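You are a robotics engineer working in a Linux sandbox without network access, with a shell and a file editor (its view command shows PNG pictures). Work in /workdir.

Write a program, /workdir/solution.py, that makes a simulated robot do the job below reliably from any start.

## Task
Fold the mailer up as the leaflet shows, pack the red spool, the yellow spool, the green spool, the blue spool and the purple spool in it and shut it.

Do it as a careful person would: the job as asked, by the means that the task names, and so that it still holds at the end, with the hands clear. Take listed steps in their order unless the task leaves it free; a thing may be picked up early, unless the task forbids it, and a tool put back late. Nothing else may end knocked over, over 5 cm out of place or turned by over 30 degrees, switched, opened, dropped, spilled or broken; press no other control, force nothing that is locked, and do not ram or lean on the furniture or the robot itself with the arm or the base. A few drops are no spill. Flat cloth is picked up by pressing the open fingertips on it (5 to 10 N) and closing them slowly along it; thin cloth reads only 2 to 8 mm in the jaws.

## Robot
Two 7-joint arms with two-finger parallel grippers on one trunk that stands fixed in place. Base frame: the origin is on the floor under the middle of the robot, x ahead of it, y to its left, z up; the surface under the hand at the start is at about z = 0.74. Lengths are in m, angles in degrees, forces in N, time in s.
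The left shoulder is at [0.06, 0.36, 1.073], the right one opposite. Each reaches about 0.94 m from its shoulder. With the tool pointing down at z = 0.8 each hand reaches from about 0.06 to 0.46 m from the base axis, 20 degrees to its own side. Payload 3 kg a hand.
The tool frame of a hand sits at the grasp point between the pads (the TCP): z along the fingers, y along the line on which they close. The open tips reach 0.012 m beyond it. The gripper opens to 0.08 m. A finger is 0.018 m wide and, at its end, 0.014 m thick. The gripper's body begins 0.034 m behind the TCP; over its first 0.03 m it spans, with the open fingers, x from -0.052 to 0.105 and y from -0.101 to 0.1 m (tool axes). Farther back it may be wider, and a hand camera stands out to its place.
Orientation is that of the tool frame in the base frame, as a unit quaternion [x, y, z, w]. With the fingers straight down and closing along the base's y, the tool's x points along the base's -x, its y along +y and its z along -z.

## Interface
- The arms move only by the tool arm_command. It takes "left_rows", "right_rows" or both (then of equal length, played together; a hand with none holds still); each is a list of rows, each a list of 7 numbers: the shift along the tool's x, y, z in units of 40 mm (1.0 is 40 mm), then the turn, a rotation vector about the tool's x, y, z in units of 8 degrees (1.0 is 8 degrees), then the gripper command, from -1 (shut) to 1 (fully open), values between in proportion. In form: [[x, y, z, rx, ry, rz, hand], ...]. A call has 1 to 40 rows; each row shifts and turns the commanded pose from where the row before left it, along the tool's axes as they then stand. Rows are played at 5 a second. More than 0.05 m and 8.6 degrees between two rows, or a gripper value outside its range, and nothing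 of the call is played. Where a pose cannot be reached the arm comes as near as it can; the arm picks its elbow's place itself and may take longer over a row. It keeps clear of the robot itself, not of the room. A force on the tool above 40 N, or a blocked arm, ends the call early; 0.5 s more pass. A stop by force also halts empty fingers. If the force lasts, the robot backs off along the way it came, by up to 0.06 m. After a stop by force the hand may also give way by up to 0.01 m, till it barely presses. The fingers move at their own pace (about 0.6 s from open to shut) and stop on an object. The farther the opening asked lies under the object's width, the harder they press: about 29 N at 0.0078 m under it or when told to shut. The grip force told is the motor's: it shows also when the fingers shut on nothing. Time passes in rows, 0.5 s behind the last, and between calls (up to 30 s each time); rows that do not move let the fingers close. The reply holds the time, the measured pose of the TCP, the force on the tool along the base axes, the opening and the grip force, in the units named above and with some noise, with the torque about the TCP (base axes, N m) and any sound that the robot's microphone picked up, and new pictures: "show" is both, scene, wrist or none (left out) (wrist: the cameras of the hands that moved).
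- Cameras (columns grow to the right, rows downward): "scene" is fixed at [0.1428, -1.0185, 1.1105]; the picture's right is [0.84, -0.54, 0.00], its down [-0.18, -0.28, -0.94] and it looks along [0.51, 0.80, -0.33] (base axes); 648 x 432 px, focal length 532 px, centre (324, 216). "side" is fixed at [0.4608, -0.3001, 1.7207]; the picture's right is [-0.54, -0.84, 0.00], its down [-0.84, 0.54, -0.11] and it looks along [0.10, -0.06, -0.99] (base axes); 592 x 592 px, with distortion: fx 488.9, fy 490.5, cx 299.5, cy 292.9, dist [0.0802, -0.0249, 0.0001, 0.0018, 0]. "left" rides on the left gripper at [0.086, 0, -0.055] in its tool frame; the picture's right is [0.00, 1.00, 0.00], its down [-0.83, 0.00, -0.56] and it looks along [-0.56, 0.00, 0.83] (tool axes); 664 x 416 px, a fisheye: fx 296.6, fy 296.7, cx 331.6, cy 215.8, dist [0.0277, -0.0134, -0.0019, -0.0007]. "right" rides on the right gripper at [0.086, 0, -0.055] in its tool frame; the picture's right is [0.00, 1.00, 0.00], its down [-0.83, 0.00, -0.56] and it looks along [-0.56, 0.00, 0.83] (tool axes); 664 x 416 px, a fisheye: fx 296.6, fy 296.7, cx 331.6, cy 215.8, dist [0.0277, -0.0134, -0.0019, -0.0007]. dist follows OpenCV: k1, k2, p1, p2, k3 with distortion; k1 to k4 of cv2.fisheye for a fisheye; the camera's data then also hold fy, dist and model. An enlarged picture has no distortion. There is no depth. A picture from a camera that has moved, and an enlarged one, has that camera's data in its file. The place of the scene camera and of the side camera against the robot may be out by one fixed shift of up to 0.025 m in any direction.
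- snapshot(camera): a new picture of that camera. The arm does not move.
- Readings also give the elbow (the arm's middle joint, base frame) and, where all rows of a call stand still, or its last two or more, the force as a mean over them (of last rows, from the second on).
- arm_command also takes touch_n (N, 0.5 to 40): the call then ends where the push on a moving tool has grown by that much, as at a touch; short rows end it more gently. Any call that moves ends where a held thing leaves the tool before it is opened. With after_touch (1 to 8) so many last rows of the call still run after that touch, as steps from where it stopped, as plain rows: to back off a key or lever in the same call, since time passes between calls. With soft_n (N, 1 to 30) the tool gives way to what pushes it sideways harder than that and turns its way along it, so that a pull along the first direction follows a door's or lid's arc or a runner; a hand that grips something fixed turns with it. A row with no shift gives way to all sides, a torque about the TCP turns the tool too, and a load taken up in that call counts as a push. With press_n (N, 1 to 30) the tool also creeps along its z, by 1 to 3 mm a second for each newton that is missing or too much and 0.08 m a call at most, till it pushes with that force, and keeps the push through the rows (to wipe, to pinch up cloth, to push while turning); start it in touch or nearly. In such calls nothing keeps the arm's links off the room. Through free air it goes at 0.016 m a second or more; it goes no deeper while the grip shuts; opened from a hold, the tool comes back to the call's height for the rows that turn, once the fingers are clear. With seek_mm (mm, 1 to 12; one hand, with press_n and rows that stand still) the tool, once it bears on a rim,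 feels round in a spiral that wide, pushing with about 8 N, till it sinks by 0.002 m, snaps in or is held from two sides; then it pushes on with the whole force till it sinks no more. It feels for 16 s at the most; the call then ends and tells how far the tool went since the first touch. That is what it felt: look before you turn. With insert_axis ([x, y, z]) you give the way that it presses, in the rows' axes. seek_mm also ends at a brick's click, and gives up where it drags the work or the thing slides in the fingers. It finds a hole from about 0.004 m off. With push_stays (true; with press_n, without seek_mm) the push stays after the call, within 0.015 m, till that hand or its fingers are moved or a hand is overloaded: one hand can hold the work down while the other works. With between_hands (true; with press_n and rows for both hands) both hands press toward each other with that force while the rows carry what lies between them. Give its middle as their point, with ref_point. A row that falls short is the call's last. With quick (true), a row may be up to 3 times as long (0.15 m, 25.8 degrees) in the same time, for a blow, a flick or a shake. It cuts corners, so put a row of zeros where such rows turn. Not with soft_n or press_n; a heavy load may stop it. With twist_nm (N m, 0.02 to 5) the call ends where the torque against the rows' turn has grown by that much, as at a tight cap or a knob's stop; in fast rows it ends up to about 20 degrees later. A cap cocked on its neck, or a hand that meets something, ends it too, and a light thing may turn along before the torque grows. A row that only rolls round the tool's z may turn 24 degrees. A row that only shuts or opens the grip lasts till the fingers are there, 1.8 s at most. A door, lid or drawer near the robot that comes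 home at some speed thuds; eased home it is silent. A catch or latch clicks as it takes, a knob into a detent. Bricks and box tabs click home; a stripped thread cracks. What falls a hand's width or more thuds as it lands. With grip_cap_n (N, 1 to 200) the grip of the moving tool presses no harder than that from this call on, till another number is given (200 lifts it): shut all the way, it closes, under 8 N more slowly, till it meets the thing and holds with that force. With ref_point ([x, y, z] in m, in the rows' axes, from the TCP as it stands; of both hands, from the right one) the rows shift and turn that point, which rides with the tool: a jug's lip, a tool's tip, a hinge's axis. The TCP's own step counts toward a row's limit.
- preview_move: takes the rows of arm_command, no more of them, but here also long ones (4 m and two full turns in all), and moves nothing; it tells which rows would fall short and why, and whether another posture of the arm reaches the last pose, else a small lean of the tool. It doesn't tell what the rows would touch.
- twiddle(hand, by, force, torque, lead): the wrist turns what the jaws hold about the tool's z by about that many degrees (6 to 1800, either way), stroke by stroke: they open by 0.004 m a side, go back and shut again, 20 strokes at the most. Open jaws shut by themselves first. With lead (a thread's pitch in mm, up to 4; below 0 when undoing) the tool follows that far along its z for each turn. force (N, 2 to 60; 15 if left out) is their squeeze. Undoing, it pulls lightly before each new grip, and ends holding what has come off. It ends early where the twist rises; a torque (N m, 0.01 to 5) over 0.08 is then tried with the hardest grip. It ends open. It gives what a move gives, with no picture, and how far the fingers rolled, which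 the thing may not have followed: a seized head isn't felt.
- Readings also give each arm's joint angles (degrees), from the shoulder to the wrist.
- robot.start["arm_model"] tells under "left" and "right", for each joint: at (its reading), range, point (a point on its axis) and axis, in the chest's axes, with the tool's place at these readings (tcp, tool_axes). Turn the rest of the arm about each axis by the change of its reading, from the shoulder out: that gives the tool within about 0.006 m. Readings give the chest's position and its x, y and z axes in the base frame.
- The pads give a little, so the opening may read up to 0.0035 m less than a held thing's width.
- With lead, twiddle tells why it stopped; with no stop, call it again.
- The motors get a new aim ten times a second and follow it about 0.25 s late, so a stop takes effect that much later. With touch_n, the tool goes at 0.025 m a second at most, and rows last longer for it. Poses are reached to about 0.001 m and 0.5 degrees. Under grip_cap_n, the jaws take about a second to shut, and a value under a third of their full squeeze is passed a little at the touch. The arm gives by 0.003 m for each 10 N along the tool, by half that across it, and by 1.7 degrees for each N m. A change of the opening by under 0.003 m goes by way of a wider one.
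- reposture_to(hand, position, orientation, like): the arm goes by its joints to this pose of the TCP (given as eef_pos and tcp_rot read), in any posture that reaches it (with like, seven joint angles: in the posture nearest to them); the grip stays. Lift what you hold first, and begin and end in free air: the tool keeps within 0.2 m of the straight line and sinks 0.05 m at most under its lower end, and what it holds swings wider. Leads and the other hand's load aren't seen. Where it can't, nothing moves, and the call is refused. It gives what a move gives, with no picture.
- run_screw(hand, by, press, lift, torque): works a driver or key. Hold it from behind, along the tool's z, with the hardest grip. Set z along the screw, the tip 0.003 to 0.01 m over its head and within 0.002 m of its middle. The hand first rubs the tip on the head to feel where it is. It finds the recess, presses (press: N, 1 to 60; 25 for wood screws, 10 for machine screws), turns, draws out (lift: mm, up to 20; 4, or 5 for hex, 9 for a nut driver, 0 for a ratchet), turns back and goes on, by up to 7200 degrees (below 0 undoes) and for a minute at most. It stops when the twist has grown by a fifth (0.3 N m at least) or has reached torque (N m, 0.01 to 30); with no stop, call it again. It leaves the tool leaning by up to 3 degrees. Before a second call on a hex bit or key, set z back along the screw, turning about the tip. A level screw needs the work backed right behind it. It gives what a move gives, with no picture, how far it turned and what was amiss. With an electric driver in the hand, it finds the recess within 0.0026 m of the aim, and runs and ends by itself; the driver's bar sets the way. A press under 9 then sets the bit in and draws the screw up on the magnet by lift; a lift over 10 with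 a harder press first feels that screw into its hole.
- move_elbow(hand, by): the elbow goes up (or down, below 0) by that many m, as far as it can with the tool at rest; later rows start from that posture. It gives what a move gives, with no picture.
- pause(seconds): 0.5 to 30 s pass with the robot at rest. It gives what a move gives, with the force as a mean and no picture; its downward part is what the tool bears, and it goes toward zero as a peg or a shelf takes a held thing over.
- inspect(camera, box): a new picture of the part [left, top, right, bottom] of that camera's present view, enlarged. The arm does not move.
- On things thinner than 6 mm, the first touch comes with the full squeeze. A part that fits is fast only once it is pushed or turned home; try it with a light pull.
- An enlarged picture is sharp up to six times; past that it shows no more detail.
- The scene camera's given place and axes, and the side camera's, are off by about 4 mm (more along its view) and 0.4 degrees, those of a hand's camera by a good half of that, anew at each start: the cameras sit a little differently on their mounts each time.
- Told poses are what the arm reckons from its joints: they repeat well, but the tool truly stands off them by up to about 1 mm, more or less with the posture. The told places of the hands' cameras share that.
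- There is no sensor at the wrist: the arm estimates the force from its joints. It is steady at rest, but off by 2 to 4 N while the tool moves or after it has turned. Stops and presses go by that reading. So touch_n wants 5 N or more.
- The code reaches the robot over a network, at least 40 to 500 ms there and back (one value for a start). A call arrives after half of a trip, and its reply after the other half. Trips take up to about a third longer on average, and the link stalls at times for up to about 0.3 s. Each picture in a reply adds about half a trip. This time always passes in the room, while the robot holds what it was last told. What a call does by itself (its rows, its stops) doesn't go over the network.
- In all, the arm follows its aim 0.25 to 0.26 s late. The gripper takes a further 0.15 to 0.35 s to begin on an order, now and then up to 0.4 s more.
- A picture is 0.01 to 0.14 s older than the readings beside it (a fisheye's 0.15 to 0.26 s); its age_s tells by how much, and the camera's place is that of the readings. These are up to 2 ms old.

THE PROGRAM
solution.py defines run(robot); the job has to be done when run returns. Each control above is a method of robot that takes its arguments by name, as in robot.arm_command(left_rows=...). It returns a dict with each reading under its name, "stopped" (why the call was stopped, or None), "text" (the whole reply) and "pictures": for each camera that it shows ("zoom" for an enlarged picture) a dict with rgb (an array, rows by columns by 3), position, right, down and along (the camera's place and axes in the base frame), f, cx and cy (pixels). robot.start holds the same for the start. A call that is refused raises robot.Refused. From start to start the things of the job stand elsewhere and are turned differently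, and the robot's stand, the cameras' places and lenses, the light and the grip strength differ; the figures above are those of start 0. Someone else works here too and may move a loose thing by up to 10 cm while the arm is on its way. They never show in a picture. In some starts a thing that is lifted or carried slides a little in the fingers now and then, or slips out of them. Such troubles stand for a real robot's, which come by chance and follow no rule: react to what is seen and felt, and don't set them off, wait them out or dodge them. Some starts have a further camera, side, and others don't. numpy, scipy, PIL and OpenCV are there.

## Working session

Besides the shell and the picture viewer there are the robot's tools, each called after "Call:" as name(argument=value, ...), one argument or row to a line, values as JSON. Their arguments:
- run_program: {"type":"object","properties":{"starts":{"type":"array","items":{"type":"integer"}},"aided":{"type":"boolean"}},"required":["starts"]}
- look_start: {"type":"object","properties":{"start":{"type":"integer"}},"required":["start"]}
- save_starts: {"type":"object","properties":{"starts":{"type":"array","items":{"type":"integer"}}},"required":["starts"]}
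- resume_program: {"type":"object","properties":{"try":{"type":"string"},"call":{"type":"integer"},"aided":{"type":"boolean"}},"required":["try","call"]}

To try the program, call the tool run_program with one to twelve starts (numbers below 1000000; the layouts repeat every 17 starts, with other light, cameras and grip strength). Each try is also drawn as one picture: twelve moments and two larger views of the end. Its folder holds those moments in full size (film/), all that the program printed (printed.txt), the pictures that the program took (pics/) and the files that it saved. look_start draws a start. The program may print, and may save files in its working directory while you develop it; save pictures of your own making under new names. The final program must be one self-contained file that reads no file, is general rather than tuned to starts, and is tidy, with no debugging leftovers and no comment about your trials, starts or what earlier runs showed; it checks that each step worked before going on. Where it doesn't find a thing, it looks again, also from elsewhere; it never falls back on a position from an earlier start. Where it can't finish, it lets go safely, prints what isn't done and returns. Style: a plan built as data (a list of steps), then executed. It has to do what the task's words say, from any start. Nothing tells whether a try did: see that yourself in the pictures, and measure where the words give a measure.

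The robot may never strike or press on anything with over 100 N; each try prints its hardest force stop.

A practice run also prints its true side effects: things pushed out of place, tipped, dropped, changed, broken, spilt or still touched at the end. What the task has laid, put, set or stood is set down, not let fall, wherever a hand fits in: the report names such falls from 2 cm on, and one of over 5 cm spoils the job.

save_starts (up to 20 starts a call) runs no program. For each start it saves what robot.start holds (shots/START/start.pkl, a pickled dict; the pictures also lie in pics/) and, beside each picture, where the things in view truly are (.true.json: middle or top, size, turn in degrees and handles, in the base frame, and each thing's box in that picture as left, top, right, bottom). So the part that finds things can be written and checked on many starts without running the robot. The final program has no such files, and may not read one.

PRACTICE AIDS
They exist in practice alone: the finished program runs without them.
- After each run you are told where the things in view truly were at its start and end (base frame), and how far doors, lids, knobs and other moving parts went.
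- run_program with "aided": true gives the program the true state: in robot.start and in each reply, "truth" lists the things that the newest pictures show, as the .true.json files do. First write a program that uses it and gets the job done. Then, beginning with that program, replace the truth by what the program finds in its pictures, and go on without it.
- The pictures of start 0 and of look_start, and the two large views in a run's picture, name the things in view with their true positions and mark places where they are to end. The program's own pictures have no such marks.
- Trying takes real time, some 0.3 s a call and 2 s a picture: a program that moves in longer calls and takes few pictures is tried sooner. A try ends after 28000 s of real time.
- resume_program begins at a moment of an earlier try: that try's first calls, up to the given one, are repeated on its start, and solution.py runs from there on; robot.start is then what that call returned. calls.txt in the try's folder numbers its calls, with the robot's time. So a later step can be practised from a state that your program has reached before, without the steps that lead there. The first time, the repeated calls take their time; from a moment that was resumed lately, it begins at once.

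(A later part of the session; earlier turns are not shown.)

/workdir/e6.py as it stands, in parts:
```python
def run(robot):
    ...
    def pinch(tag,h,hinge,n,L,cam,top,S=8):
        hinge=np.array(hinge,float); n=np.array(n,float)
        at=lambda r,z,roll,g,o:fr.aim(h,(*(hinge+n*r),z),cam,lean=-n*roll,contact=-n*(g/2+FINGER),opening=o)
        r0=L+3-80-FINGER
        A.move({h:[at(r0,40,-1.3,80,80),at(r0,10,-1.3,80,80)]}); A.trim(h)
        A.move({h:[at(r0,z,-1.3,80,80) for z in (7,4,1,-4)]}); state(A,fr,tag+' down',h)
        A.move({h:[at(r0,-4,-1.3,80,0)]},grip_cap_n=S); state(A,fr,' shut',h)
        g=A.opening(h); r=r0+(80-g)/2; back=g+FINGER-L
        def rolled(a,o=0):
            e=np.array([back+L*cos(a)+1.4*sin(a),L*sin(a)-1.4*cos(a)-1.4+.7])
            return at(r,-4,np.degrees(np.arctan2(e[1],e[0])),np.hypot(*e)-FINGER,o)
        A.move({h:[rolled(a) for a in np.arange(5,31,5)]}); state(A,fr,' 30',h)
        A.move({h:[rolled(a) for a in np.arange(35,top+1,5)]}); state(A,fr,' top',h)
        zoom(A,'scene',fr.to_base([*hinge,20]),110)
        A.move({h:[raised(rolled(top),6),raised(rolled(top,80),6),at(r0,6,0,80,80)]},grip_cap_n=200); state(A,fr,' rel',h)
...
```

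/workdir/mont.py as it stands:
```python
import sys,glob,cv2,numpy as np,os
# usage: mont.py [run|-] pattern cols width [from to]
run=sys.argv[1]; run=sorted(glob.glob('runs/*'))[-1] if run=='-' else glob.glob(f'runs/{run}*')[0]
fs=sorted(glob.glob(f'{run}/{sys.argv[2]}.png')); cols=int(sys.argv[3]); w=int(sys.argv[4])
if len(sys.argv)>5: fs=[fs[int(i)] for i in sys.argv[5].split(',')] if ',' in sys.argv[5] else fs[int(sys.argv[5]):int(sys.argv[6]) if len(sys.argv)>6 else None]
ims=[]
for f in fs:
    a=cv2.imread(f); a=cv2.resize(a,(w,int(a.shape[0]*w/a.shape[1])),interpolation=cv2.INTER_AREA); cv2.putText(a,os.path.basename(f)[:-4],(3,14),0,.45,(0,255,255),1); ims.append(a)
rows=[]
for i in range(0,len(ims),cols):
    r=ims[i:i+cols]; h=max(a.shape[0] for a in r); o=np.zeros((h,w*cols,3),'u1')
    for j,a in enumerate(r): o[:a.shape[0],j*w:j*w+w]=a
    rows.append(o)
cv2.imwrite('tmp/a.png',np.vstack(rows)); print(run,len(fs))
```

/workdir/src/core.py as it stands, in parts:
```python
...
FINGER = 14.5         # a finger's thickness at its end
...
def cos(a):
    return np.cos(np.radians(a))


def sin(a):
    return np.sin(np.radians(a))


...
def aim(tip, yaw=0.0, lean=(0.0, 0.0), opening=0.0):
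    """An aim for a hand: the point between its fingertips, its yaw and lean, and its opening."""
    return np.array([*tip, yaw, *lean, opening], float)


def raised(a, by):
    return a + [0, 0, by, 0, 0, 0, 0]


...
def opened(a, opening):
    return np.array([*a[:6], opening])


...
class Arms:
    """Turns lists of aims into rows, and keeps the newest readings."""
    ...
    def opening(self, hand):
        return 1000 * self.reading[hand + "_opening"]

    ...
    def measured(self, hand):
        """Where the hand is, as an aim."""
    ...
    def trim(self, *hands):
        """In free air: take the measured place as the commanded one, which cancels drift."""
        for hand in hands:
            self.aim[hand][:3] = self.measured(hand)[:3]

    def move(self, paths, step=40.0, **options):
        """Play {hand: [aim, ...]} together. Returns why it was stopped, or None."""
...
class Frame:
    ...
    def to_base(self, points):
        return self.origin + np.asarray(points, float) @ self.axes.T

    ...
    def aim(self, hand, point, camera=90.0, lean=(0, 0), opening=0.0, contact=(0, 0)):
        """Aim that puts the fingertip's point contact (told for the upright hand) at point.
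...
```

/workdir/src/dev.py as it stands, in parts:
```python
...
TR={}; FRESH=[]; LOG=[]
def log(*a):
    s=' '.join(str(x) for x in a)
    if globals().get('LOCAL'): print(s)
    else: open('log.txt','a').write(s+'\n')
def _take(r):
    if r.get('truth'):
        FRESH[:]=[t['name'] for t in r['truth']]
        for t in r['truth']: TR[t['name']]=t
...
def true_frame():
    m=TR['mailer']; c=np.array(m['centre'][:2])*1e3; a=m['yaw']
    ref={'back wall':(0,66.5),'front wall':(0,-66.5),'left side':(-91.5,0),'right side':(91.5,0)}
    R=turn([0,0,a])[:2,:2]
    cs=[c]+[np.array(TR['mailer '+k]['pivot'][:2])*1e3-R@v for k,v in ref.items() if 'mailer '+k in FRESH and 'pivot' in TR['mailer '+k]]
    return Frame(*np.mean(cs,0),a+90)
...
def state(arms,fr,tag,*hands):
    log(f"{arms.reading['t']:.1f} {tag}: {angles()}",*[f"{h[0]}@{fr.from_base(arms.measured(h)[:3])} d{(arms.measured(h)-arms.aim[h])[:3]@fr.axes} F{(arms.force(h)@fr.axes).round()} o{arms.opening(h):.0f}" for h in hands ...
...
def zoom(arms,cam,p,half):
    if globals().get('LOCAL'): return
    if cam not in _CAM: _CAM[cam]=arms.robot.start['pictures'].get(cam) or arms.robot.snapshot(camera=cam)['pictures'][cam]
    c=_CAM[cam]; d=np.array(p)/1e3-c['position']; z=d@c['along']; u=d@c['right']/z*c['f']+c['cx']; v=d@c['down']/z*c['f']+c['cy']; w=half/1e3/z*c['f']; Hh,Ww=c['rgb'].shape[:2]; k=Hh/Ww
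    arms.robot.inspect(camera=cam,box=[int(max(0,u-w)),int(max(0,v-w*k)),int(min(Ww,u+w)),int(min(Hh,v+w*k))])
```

```bash
cd /workdir; ./lg; python3 mont.py - 'pics/*zoom' 1 648
```

```text
23.8 side down: |538,-371,1 y-69 t0 r@[99.3 -0.4 1.4] d[-0.2 -0.4 6.6] F[-1 -5 13] o80
29.5 shut: |538,-372,1 y-69 t0 r@[99.3 0 1.4] d[-0.2 0 6.6] F[-1 -4 14] o77
32.8 30: rs=1 |543,-382,1 y-69 t0 r@[94.8 1 10.5] d[-1.8 1 2.5] F[-2 -1 7] o44
34.6 top: rs=1 |544,-386,2 y-69 t0 r@[90.1 -0.3 16.6] d[0.3 -0.3 -0.2] F[2 1 -2] o17
38.2 rel: rs=1 |542,-379,1 y-69 t0 r@[99.5 -0.5 6.2] d[0 -0.5 0.2] F[2 0 -4] o80
40.2 grip: rs=1 |542,-379,1 y-69 t0 r@[91.4 0 4.5] d[-0.1 0 0 ] F[1 3 -3] o0
runs/010_start9 1
```

View /workdir/tmp/a.png

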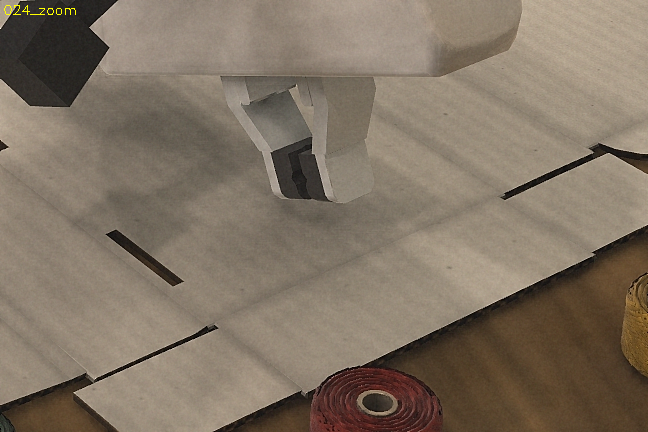

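```bash
cd /workdir; python3 - <<'E'
s=open('e6.py').read()
i=s.index("        r0=L+3-80"); j=s.index("        g=A.opening(h)")
s=s[:i]+'''        r0=L-2-80-FINGER
        A.move({h:[at(r0+7,40,-2.6,80,80),at(r0+7,10,-2.6,80,80)]}); A.trim(h)
        A.move({h:[at(r0+d,z,-2.6,80,80) for d,z in ((7,7),(7,5.4),(3.5,5.4),(0,5.4),(0,5.4))]+[at(r0,z,-1.3,80,80) for z in (2,-1,-4)]}); state(A,fr,tag+' down',h)
        A.move({h:[at(r0,-4,-1.3,80,0)]},grip_cap_n=S); state(A,fr,' shut',h); log(A.reading[h+'_finger_force'])
'''+s[j:]
s=s.replace('S=8','S=10')
open('e6.py','w').write(s)
E
cat src/core.py src/dev.py e6.py > solution.py
```

```text
(no output)
```

Call:
resume_program(
  try="008_start9",
  call=8,
  aided=true,
)

```text
start 9: the program ran to its end; ended at 40 s after 10 calls; force stops 0; side effects: none; picture: runs/011_start9/film.png
truly, at the start (base frame, m): mailer middle [0.538, -0.371, 0.741], turned -69.0 degrees; red spool middle [0.544, -0.568, 0.751], turned -3.0 degrees; mailer inside top [0.539, -0.371, 0.743], turned -69.0 degrees; yellow spool middle [0.657, -0.544, 0.751], turned -110.0 degrees; green spool middle [0.42, -0.554, 0.751], turned 93.0 degrees; blue spool middle [0.515, -0.116, 0.751], turned 23.0 degrees; purple spool middle [0.619, -0.074, 0.751], turned -94.0 degrees; mailer right front ear middle [0.492, -0.51, 0.741], turned to -0.0 degrees (shut 90.0, open 0.0); mailer inner wall middle [0.406, -0.421, 0.741], turned to 0.0 degrees (shut 90.0, open 0.0); mailer wall top middle [0.43, -0.412, 0.741], turned to -0.0 degrees (shut 90.0, open 0.0); mailer left back ear middle [0.581, -0.233, 0.741], turned to 0.0 degrees (shut 90.0, open 0.0); mailer left side middle [0.497, -0.264, 0.741], turned to 0.0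 degrees (shut 90.0, open 0.0); mailer front wall middle [0.454, -0.403, 0.741], turned to -0.0 degrees (shut 90.0, open 0.0); mailer right side middle [0.578, -0.478, 0.741], turned to 0.0 degrees (shut 90.0, open 0.0); mailer left lid wing middle [0.666, -0.212, 0.741], turned to 0.0 degrees (shut 90.0, open 0.0); mailer left front ear middle [0.412, -0.297, 0.741], turned to -0.0 degrees (shut 90.0, open 0.0)
truly, at the end (base frame, m): mailer middle [0.537, -0.37, 0.742], turned -70.0 degrees; red spool middle [0.544, -0.568, 0.751], turned -3.0 degrees; mailer inside top [0.539, -0.369, 0.743], turned -70.0 degrees; yellow spool middle [0.657, -0.544, 0.751], turned -110.0 degrees; green spool middle [0.42, -0.554, 0.751], turned 93.0 degrees; blue spool middle [0.45, 0.081, 0.751], turned 23.0 degrees; purple spool middle [0.559, 0.08, 0.751], turned -94.0 degrees; mailer right side middle [0.577, -0.477, 0.742], turned to 0.1 degrees (shut 90.0, open 0.0); mailer right back ear middle [0.66, -0.446, 0.742], turned to 0.2 degrees (shut 90.0, open 0.0); mailer right front ear middle [0.491, -0.509, 0.742], turned to 0.0 degrees (shut 90.0, open 0.0); mailer back wall middle [0.621, -0.339, 0.742], turned to -0.0 degrees (shut 90.0, open 0.0); mailer front wall middle [0.454, -0.401, 0.742], turned to 0.1 degrees (shut 90.0, open 0.0); mailer wall top middle [0.429, -0.41, 0.742], turned to -0.0 degrees (shut 90.0, open 0.0); mailer inner wall middle [0.406, -0.419, 0.742], turned to -0.0 degrees (shut 90.0, open 0.0); mailer right lid wing middle [0.739, -0.406, 0.742], turned to 0.0 degrees (shut 90.0, open 0.0); mailer lid middle [0.7, -0.309, 0.742], turned to 0.0 degrees (shut 90.0, open 0.0)
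truly, parts that move: mailer right front ear turns from 90 (shut) to 0 (open) degrees: -0 at the start, -0 to -0 on the way, 0 at the end; mailer inner wall turns from 90 (shut) to 0 (open) degrees: 0 at the start, 0 to 0 on the way, -0 at the end; mailer wall top turns from 90 (shut) to 0 (open) degrees: -0 at the start, -0 to -0 on the way, -0 at the end; mailer left back ear turns from 90 (shut) to 0 (open) degrees: 0 at the start, 0 to 0 on the way, 0 at the end; mailer left side turns from 90 (shut) to 0 (open) degrees: 0 at the start, 0 to 0 on the way, 0 at the end; mailer front wall turns from 90 (shut) to 0 (open) degrees: -0 at the start, -0 to 0.1 on the way, 0.1 at the end; mailer right side turns from 90 (shut) to 0 (open) degrees: 0 at the start, 0 to 0.1 on the way, 0.1 at the end; mailer left lid wing turns from 90 (shut) to 0 (open) degrees: 0 at the start, 0 to 0 on the way, 0 at the end
```

```bash
cd /workdir; ./lg
```

```text
24.7 side down: |537,-369,1 y-70 t0 r@[94.6 -0 1.4] d[0.1 -0 6.6] F[-1 -4 12] o80
30.5 shut: |537,-369,1 y-70 t0 r@[96.2 0.4 1.7] d[1.7 0.4 6.9] F[-0 -4 14] o77
8.5
32.5 30: |538,-370,1 y-69 t0 r@[90.1 0.8 12 ] d[-1.5 0.8 4 ] F[-1 -1 7] o60
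34.3 top: |540,-376,2 y-69 t0 r@[84.7 0.2 17.2] d[-0.1 0.2 0.3] F[2 0 -2] o33
37.9 rel: |537,-370,2 y-70 t0 r@[94.1 0.1 7.2] d[-0.4 0.1 1.2] F[2 1 -4] o80
39.8 grip: |537,-370,2 y-70 t0 r@[90.9 0.2 5.4] d[-0.6 0.2 0.9] F[3 0 -2] o0
```

```bash
cd /workdir; cat > e7.py <<'E'
def run(robot):
    A=Arms(robot); _take(robot.start); fr=true_frame(); h='right'
    def pinch(tag,sq,zp,roll0,push,hinge=(91.5,0),n=(1,0),L=45,cam=0):
        fr=true_frame()
        hinge=np.array(hinge,float); n=np.array(n,float)
        at=lambda r,z,roll,g,o:fr.aim(h,(*(hinge+n*r),z),cam,lean=-n*roll,contact=-n*(g/2+FINGER),opening=o)
        G=76; r0=L-2-G-FINGER
        A.move({h:[at(r0+7,20,-2.6,G,G),at(r0+7,10,-2.6,G,G)]}); A.trim(h)
        A.move({h:[at(r0+d,z,-2.6,G,G) for d,z in ((7,7),(7,5.),(3.5,5.),(0,5.),(0,5.))]+[at(r0,z,roll0,G,G) for z in (2,-1,zp)]}); state(A,fr,tag+' down',h)
        A.move({h:[at(r0-push,zp,roll0,G,G-sq)]}); state(A,fr,' shut',h); log(A.reading[h+'_finger_force'],A.opening(h),A.measured(h)[4:6]@fr.axes[:2,:2])
        if tag=='a': A.robot.inspect(camera='right',box=[130,270,270,360]); zoom(A,'scene',fr.to_base([136,0,5]),35)
        g=A.opening(h); r=r0+(G-g); back=g+FINGER-L
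        def rolled(a,o=0):
            e=np.array([back+L*cos(a)+1.4*sin(a),L*sin(a)-1.4*cos(a)-1.4+.7])
            return at(r-push,zp,max(roll0,np.degrees(np.arctan2(e[1],e[0]))),np.hypot(*e)-FINGER,o)
        for As,o in (((1,2),G-sq),((3,4,6,8),G-sq),((12,16,20,25),G-sq-3.1),((30,35,40),G-sq-7),((45,50,55),G-sq-13)):
            A.move({h:[rolled(a,o) for a in As]}); state(A,fr,f' {As[-1]}',h); log('   ',A.reading[h+'_finger_force'],A.opening(h),A.measured(h)[4:6]@fr.axes[:2,:2])
            if As[-1]>5 and TR['mailer right side']['now']<As[-1]/4: break
        A.move({h:[raised(A.aim[h],8),opened(raised(A.aim[h],8),80),at(r0+5,8,0,80,80)]}); state(A,fr,' rel',h)
        return TR['mailer right side']['now']>10
    pinch('a',6,-5,-1.3,0) or pinch('b',8,-8,-.8,3) or pinch('c',10,-10,-1.5,3)
E
cat src/core.py src/dev.py e7.py > solution.py
```

```text
(no output)
```

Call:
resume_program(
  try="008_start9",
  call=8,
  aided=true,
)

```text
start 9: the program ran to its end; ended at 56 s after 23 calls; force stops 1, the hardest at 40 N; side effects: none; picture: runs/012_start9/film.png
truly, at the start (base frame, m): mailer middle [0.538, -0.371, 0.741], turned -69.0 degrees; red spool middle [0.544, -0.568, 0.751], turned -3.0 degrees; mailer inside top [0.539, -0.371, 0.743], turned -69.0 degrees; yellow spool middle [0.657, -0.544, 0.751], turned -110.0 degrees; green spool middle [0.42, -0.554, 0.751], turned 93.0 degrees; blue spool middle [0.515, -0.116, 0.751], turned 23.0 degrees; purple spool middle [0.619, -0.074, 0.751], turned -94.0 degrees; mailer right front ear middle [0.492, -0.51, 0.741], turned to -0.0 degrees (shut 90.0, open 0.0); mailer inner wall middle [0.406, -0.421, 0.741], turned to 0.0 degrees (shut 90.0, open 0.0); mailer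 wall top middle [0.43, -0.412, 0.741], turned to -0.0 degrees (shut 90.0, open 0.0); mailer left back ear middle [0.581, -0.233, 0.741], turned to 0.0 degrees (shut 90.0, open 0.0); mailer left side middle [0.497, -0.264, 0.741], turned to 0.0 degrees (shut 90.0, open 0.0); mailer front wall middle [0.454, -0.403, 0.741], turned to -0.0 degrees (shut 90.0, open 0.0); mailer right side middle [0.578, -0.478, 0.741], turned to 0.0 degrees (shut 90.0, open 0.0); mailer left lid wing middle [0.666, -0.212, 0.741], turned to 0.0 degrees (shut 90.0, open 0.0); mailer left front ear middle [0.412, -0.297, 0.741], turned to -0.0 degrees (shut 90.0, open 0.0)
truly, at the end (base frame, m): mailer middle [0.531, -0.347, 0.742], turned -70.0 degrees; red spool middle [0.544, -0.568, 0.751], turned -3.0 degrees; mailer inside top [0.533, -0.346, 0.743], turned -70.0 degrees; yellow spool middle [0.657, -0.544, 0.751], turned -110.0 degrees; green spool middle [0.42, -0.554, 0.751], turned 93.0 degrees; blue spool middle [0.45, 0.081, 0.751], turned 23.0 degrees; purple spool middle [0.559, 0.08, 0.751], turned -94.0 degrees; mailer right side middle [0.57, -0.454, 0.743], turned to 3.0 degrees (shut 90.0, open 0.0); mailer right back ear middle [0.653, -0.424, 0.743], turned to 0.2 degrees (shut 90.0, open 0.0); mailer right front ear middle [0.483, -0.485, 0.743], turned to 0.0 degrees (shut 90.0, open 0.0); mailer back wall middle [0.615, -0.317, 0.742], turned to -0.0 degrees (shut 90.0, open 0.0); mailer front wall middle [0.447, -0.377, 0.742], turned to 0.1 degrees (shut 90.0, open 0.0); mailer wall top middle [0.423, -0.385, 0.742], turned to -0.0 degrees (shut 90.0, open 0.0); mailer right lid wing middle [0.732, -0.385, 0.742], turned to 0.1 degrees (shut 90.0, open 0.0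); mailer inner wall middle [0.399, -0.394, 0.742], turned to -0.0 degrees (shut 90.0, open 0.0); mailer lid middle [0.694, -0.288, 0.742], turned to -0.0 degrees (shut 90.0, open 0.0)
truly, parts that move: mailer right front ear turns from 90 (shut) to 0 (open) degrees: -0 at the start, -0 to -0 on the way, 0 at the end; mailer inner wall turns from 90 (shut) to 0 (open) degrees: 0 at the start, 0 to 0 on the way, -0 at the end; mailer wall top turns from 90 (shut) to 0 (open) degrees: -0 at the start, -0 to -0 on the way, -0 at the end; mailer left back ear turns from 90 (shut) to 0 (open) degrees: 0 at the start, 0 to 0 on the way, 0 at the end; mailer left side turns from 90 (shut) to 0 (open) degrees: 0 at the start, 0 to 0 on the way, 0 at the end; mailer front wall turns from 90 (shut) to 0 (open) degrees: -0 at the start, -0 to 0.2 on the way, 0.1 at the end; mailer right side turns from 90 (shut) to 0 (open) degrees: 0 at the start, 0 to 5.6 on the way, 3 at the end; mailer left lid wing turns from 90 (shut) to 0 (open) degrees: 0 at the start, 0 to 0 on the way, 0 at the end
```

```bash
cd /workdir; ./lg; python3 mont.py - 'pics/*zoom' 2 648
```

```text
24.1 a down: |537,-369,1 y-70 t0 r@[96.6 0.9 1.6] d[0.1 0.9 7.8] F[1 -2 12] o76
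26.0 shut: |537,-368,1 y-70 t0 r@[97.3 1.1 1.6] d[0.8 1.1 7.8] F[2 -4 15] o72
4.4 71.6 [1.8 -0.1]
28.6 2: |537,-368,1 y-70 t0 r@[97.3 1.1 1.6] d[-1.4 1.1 6.9] F[-3 -3 14] o72
 4.7 71.9 [1.6 -0.1]
30.2 8: rs=1 |537,-368,1 y-69 t0 r@[97.5 1.6 4.1] d[-1.1 1.6 6.7] F[-4 -2 10] o71
 2.4 70.9 [-1.7 -0.2]
31.8 rel: rs=1 |536,-367,1 y-70 t0 r@[103.1 0.3 7.9] d[-0.4 0.3 -0.1] F[0 2 -2] o80
35.4 b down: rs=1 |536,-364,1 y-70 t0 r@[96.7 0.5 1.6] d[0.2 0.5 10.3] F[-3 -8 24] o77
36.9 shut: |536,-364,1 y-70 t0 r@[97.9 0.9 1.7] d[4.4 0.9 10.4] F[9 -4 21] o73
14.3 72.9 [1.6 -0.3]
38.1 2: rs=1 |536,-364,1 y-70 t0 r@[97.8 0.9 1.7] d[2.8 0.9 10 ] F[5 -4 18] o73
 14.7 72.6 [1.6 -0.4]
39.7 8: rs=6 |536,-364,1 y-70 t0 r@[97.9 1.1 3.7] d[3 1.1 9.3] F[7 -4 19] o73
 14.0 72.6 [-1.2 -0.3]
 STOP stopped in row 4 (right hand): the force on the tool passed its limit at 40 N (the readings are from after the stop); the commanded pose is now the measured one
41.2 25: |534,-358,1 y-70 t0 r@[96.4 1.5 7.7] d[0 0 0] F[2 -0 -0] o65
 0.1 64.69999999999999 [-5.5 -0.3]
43.2 rel: |534,-357,2 y-70 t0 r@[103.8 0.5 7.7] d[0.3 0.5 -0.3] F[1 2 -2] o80
47.4 c down: |533,-354,1 y-70 t0 r@[97.1 -0.3 1.5] d[0.6 -0.3 12.9] F[-2 -9 28] o76
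48.9 shut: |534,-354,1 y-70 t0 r@[98.1 0.5 1.5] d[4.6 0.5 12.9] F[8 -6 25] o73
18.2 72.6 [1.6 -0.2]
50.8 2: rs=1 |534,-354,1 y-70 t0 r@[98 0.6 1.9] d[2.8 0.6 12.2] F[6 -6 24] o73
 17.3 72.6 [1 -0.3]
52.3 8: rs=5 |534,-354,1 y-70 t0 r@[97.9 0.9 3.8] d[2.8 0.9 11.4] F[8 -5 22] o72
 16.6 72.3 [-1.6 -0.3]
54.5 25: rs=3 |534,-353,1 y-70 t0 r@[94.4 1.8 9.6] d[1.2 1.8 9.6] F[3 -2 20] o62
 0.1 62.0 [-11 -0.2]
56.3 rel: rs=3 |531,-347,2 y-70 t0 r@[102.6 0.4 8.3] d[-0.9 0.4 0.3] F[1 1 -3] o80
runs/012_start9 2
```

View /workdir/tmp/a.png

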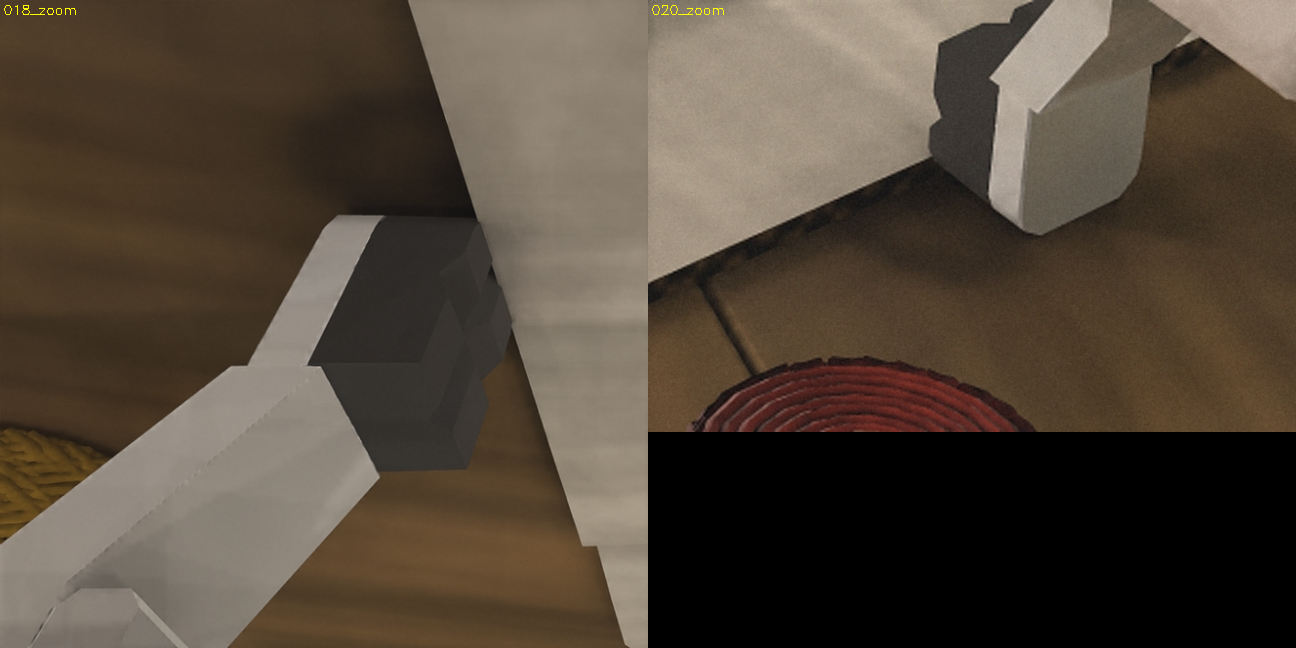

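```bash
cd /workdir; python3 - <<'E'
s=open('e6.py').read()
i=s.index("    def pinch"); j=s.index("    h='right'\n")
s=s[:i]+'''    def pinch(tag,h,cap,sq,zp,push,top=50,hinge=(91.5,0),n=(1,0),L=45,cam=0,roll0=-1.2):
        fr=true_frame()
        hinge=np.array(hinge,float); n=np.array(n,float)
        at=lambda r,z,roll,g,o:fr.aim(h,(*(hinge+n*r),z),cam,lean=-n*roll,contact=-n*(g/2+FINGER),opening=o)
        G=76; r0=L-2-G-FINGER; o=G-sq
        A.move({h:[at(r0+7,20,-2.6,G,G),at(r0+7,10,-2.6,G,G)]}); A.trim(h)
        A.move({h:[at(r0+d,z,-2.6,G,G) for d,z in ((7,7),(7,5.),(3.5,5.),(0,5.),(0,5.))]+[at(r0,z,roll0,G,G) for z in (2,-1,-4,zp)]})
        A.move({h:[at(r0-push,zp,roll0,G,o)]},grip_cap_n=cap); state(A,fr,tag+' shut',h); log(A.reading[h+'_finger_force'],A.opening(h))
        g=A.opening(h); r=r0+(G-g)/2; back=g+FINGER-L
        def rolled(a):
            e=np.array([back+L*cos(a)+1.4*sin(a),L*sin(a)-1.4*cos(a)-1.4+.7])
            return at(r-push,zp,max(roll0,np.degrees(np.arctan2(e[1],e[0]))),np.hypot(*e)-FINGER,o)
        for As in (np.arange(3,22,3),np.arange(25,top+1,5)):
            A.move({h:[rolled(a) for a in As]}); state(A,fr,f' {As[-1]}',h); log('   ',A.reading[h+'_finger_force'],A.measured(h)[4:6]@fr.axes[:2,:2])
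        A.move({h:[raised(A.aim[h],5-zp),opened(raised(A.aim[h],5-zp),80),at(r0+5,8,0,80,80)]},grip_cap_n=200); state(A,fr,' rel',h)
        return TR['mailer right side']['now']>10
    if not (pinch('a','right',15,76,-9,2) or pinch('b','right',200,12,-11,2,40) or pinch('c','right',20,76,-11,3)): return
    fr=true_frame()
'''+s[j:]
open('e6.py','w').write(s)
E
cat src/core.py src/dev.py e6.py > solution.py
```

```text
(no output)
```

Call:
resume_program(
  try="008_start9",
  call=8,
  aided=true,
)

```text
start 9: the program ran to its end; ended at 64 s after 19 calls; force stops 2, the hardest at 40 N; side effects: sample box right side is still touched; picture: runs/013_start9/film.png
truly, at the start (base frame, m): mailer middle [0.538, -0.371, 0.741], turned -69.0 degrees; red spool middle [0.544, -0.568, 0.751], turned -3.0 degrees; mailer inside top [0.539, -0.371, 0.743], turned -69.0 degrees; yellow spool middle [0.657, -0.544, 0.751], turned -110.0 degrees; green spool middle [0.42, -0.554, 0.751], turned 93.0 degrees; blue spool middle [0.515, -0.116, 0.751], turned 23.0 degrees; purple spool middle [0.619, -0.074, 0.751], turned -94.0 degrees; mailer right front ear middle [0.492, -0.51, 0.741], turned to -0.0 degrees (shut 90.0, open 0.0); mailer inner wall middle [0.406, -0.421, 0.741], turned to 0.0 degrees (shut 90.0, open 0.0); mailer wall top middle [0.43, -0.412, 0.741], turned to -0.0 degrees (shut 90.0, open 0.0); mailer left back ear middle [0.581, -0.233, 0.741], turned to 0.0 degrees (shut 90.0, open 0.0); mailer left side middle [0.497, -0.264, 0.741], turned to 0.0 degrees (shut 90.0, open 0.0); mailer front wall middle [0.454, -0.403, 0.741], turned to -0.0 degrees (shut 90.0, open 0.0); mailer right side middle [0.578, -0.478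, 0.741], turned to 0.0 degrees (shut 90.0, open 0.0); mailer left lid wing middle [0.666, -0.212, 0.741], turned to 0.0 degrees (shut 90.0, open 0.0); mailer left front ear middle [0.412, -0.297, 0.741], turned to -0.0 degrees (shut 90.0, open 0.0)
truly, at the end (base frame, m): mailer middle [0.525, -0.329, 0.741], turned -73.0 degrees; red spool middle [0.544, -0.568, 0.751], turned -3.0 degrees; mailer inside top [0.526, -0.328, 0.743], turned -73.0 degrees; yellow spool middle [0.657, -0.544, 0.751], turned -110.0 degrees; green spool middle [0.42, -0.554, 0.751], turned 93.0 degrees; blue spool middle [0.45, 0.081, 0.751], turned 23.0 degrees; purple spool middle [0.559, 0.08, 0.751], turned -94.0 degrees; mailer right side middle [0.558, -0.435, 0.753], turned to 31.2 degrees (shut 90.0, open 0.0); mailer right back ear middle [0.642, -0.408, 0.753], turned to 0.6 degrees (shut 90.0, open 0.0); mailer right front ear middle [0.47, -0.462, 0.753], turned to 0.1 degrees (shut 90.0, open 0.0); mailer back wall middle [0.61, -0.302, 0.742], turned to 0.1 degrees (shut 90.0, open 0.0); mailer front wall middle [0.439, -0.355, 0.742], turned to 0.4 degrees (shut 90.0, open 0.0); mailer wall top middle [0.415, -0.363, 0.742], turned to -0.0 degrees (shut 90.0, open 0.0); mailer right lid wing middle [0.724, -0.376, 0.742], turned to 0.1 degrees (shut 90.0, open 0.0); mailer inner wall middle [0.39, -0.37, 0.742], turned to -0.0 degrees (shut 90.0, open 0.0); mailer lid middle [0.69, -0.278, 0.742], turned to -0.1 degrees (shut 90.0, open 0.0)
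truly, parts that move: mailer right front ear turns from 90 (shut) to 0 (open) degrees: -0 at the start, -0 to 0.1 on the way, 0.1 at the end; mailer inner wall turns from 90 (shut) to 0 (open) degrees: 0 at the start, 0 to 0 on the way, -0 at the end; mailer wall top turns from 90 (shut) to 0 (open) degrees: -0 at the start, -0 to -0 on the way, -0 at the end; mailer left back ear turns from 90 (shut) to 0 (open) degrees: 0 at the start, 0 to 0 on the way, 0 at the end; mailer left side turns from 90 (shut) to 0 (open) degrees: 0 at the start, 0 to 0 on the way, 0 at the end; mailer front wall turns from 90 (shut) to 0 (open) degrees: -0 at the start, -0 to 0.4 on the way, 0.4 at the end; mailer right side turns from 90 (shut) to 0 (open) degrees: 0 at the start, 0 to 49.1 on the way, 31.2 at the end; mailer left lid wing turns from 90 (shut) to 0 (open) degrees: 0 at the start, 0 to 0 on the way, 0 at the end
```

```bash
cd /workdir; ./lg
```

```text
25.8 a shut: |537,-369,1 y-70 t0 r@[97.2 1.1 1.5] d[2.7 1.1 11.6] F[3 -6 21] o74
13.6 74.2
 STOP stopped in row 7 (right hand): the force on the tool passed its limit at 40 N (the readings are from after the stop); the commanded pose is now the measured one
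28.2 21: |535,-361,2 y-70 t0 r@[96.3 2.6 9.8] d[0 0 0] F[-1 0 4] o79
 0.7 [-7.2 -0.4]
30.3 50: |537,-370,1 y-70 t0 r@[82.4 1.2 15 ] d[-3.9 1.2 4.6] F[-5 0 10] o36
 0.1 [-23.4 -0.5]
33.1 rel: |539,-380,2 y-69 t0 r@[102.8 -1.2 6.2] d[-0.7 -1.2 -1.8] F[1 -1 -4] o79
 STOP stopped in row 1 (right hand): the force on the tool passed its limit at 40 N (the readings are from after the stop); the commanded pose is now the measured one
38.8 b shut: rs=2 |537,-373,1 y-70 t0 r@[97.6 1.3 2 ] d[0 0 0] F[3 0 -0] o63
0.0 63.4
41.0 21: rs=2 |536,-371,1 y-70 t0 r@[94.8 1.5 8.4] d[1.7 1.5 11 ] F[4 -5 25] o63
 0.1 [-9.3 -0.5]
42.6 40: rs=2 |536,-371,1 y-70 t0 r@[91.9 1.2 16.1] d[2.7 1.2 10.8] F[8 -2 26] o61
 0.1 [-20.4 -0.7]
44.8 rel: rs=2 |533,-365,1 y-71 t0 r@[103.5 -0.9 7.3] d[0 -0.9 -0.7] F[3 1 -2] o80
50.5 c shut: rs=2 |533,-363,1 y-71 t0 r@[97.5 0.7 1.6] d[4 0.7 13.7] F[5 -10 26] o74
16.6 74.2
52.6 21: rs=19 |533,-362,1 y-71 t0 r@[96 1.3 8.4] d[3.9 1.3 11.2] F[9 -2 20] o73
 16.3 [-8.1 -0.5]
54.7 50: rs=49 |533,-361,1 y-71 t0 r@[88.9 1.4 20.5] d[3.6 1.4 12.1] F[10 -1 29] o65
 16.4 [-23.6 -0.7]
57.2 rel: rs=21 |531,-355,1 y-72 t0 r@[103.6 -0.6 8.1] d[0.1 -0.6 0.1] F[0 -0 -2] o80
63.6 grip: rs=31 |525,-329,1 y-73 t0 r@[93.2 1.1 12.6] d[1.7 1.1 8.1] F[2 -2 15] o22
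```

```bash
cd /workdir && ls -la . src runs tmp | head -120
```

```text
.:
total 108
drwxr-xr-x  8 agent agent  4096 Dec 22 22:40 .
drwxr-xr-x 22 root  root   4096 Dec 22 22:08 ..
-rw-r--r--  1 agent agent  1486 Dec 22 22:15 e1.py
-rw-r--r--  1 agent agent  1595 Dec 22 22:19 e2.py
-rw-r--r--  1 agent agent   993 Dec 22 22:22 e3.py
-rw-r--r--  1 agent agent  2602 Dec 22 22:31 e4.py
-rw-r--r--  1 agent agent  2172 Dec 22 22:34 e5.py
-rw-r--r--  1 agent agent  3126 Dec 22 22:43 e6.py
-rw-r--r--  1 agent agent  1736 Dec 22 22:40 e7.py
-rw-r--r--  1 agent agent  1324 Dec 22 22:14 geo.py
-rwxr-xr-x  1 agent agent   115 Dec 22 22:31 lg
-rw-r--r--  1 agent agent  3430 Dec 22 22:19 lib0.py
-rw-r--r--  1 agent agent   902 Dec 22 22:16 mont.py
drwxr-xr-x  2 agent agent  4096 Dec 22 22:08 pics
-rwxr-xr-x  1 agent agent    67 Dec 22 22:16 pr
drwxr-xr-x 13 agent agent  4096 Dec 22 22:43 runs
drwxr-xr-x 25 agent agent  4096 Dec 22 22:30 shots
-rw-r--r--  1 agent agent 11336 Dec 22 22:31 sim.py
-rw-r--r--  1 agent agent 11327 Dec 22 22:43 solution.py
drwxr-xr-x  2 agent agent  4096 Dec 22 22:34 src
drwxr-xr-x  3 agent agent  4096 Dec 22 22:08 start0
drwxr-xr-x  2 agent agent  4096 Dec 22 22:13 tmp

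runs:
total 52
drwxr-xr-x 13 agent agent 4096 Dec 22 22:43 .
drwxr-xr-x  8 agent agent 4096 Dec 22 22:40 ..
drwxr-xr-x  4 agent agent 4096 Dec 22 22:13 002_start0
drwxr-xr-x  4 agent agent 4096 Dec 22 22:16 003_start0
drwxr-xr-x  4 agent agent 4096 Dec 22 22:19 004_start0
drwxr-xr-x  4 agent agent 4096 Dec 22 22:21 005_start0
drwxr-xr-x  4 agent agent 4096 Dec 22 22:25 006_start0
drwxr-xr-x  4 agent agent 4096 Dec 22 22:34 008_start9
drwxr-xr-x  3 agent agent 4096 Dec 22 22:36 009_start9
drwxr-xr-x  4 agent agent 4096 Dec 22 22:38 010_start9
drwxr-xr-x  4 agent agent 4096 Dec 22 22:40 011_start9
drwxr-xr-x  4 agent agent 4096 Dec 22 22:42 012_start9
drwxr-xr-x  3 agent agent 4096 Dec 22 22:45 013_start9

src:
total 20
drwxr-xr-x 2 agent agent 4096 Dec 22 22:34 .
drwxr-xr-x 8 agent agent 4096 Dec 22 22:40 ..
-rw-r--r-- 1 agent agent 5917 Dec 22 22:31 core.py
-rw-r--r-- 1 agent agent 2284 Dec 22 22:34 dev.py

tmp:
total 13412
drwxr-xr-x 2 agent agent    4096 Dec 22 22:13 .
drwxr-xr-x 8 agent agent    4096 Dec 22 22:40 ..
-rw-r--r-- 1 agent agent  814917 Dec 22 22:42 a.png
-rw-r--r-- 1 agent agent 4140350 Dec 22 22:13 b.png
-rw-r--r-- 1 agent agent 4330611 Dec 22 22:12 scenes.png
-rw-r--r-- 1 agent agent 4432117 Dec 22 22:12 sides.png
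```

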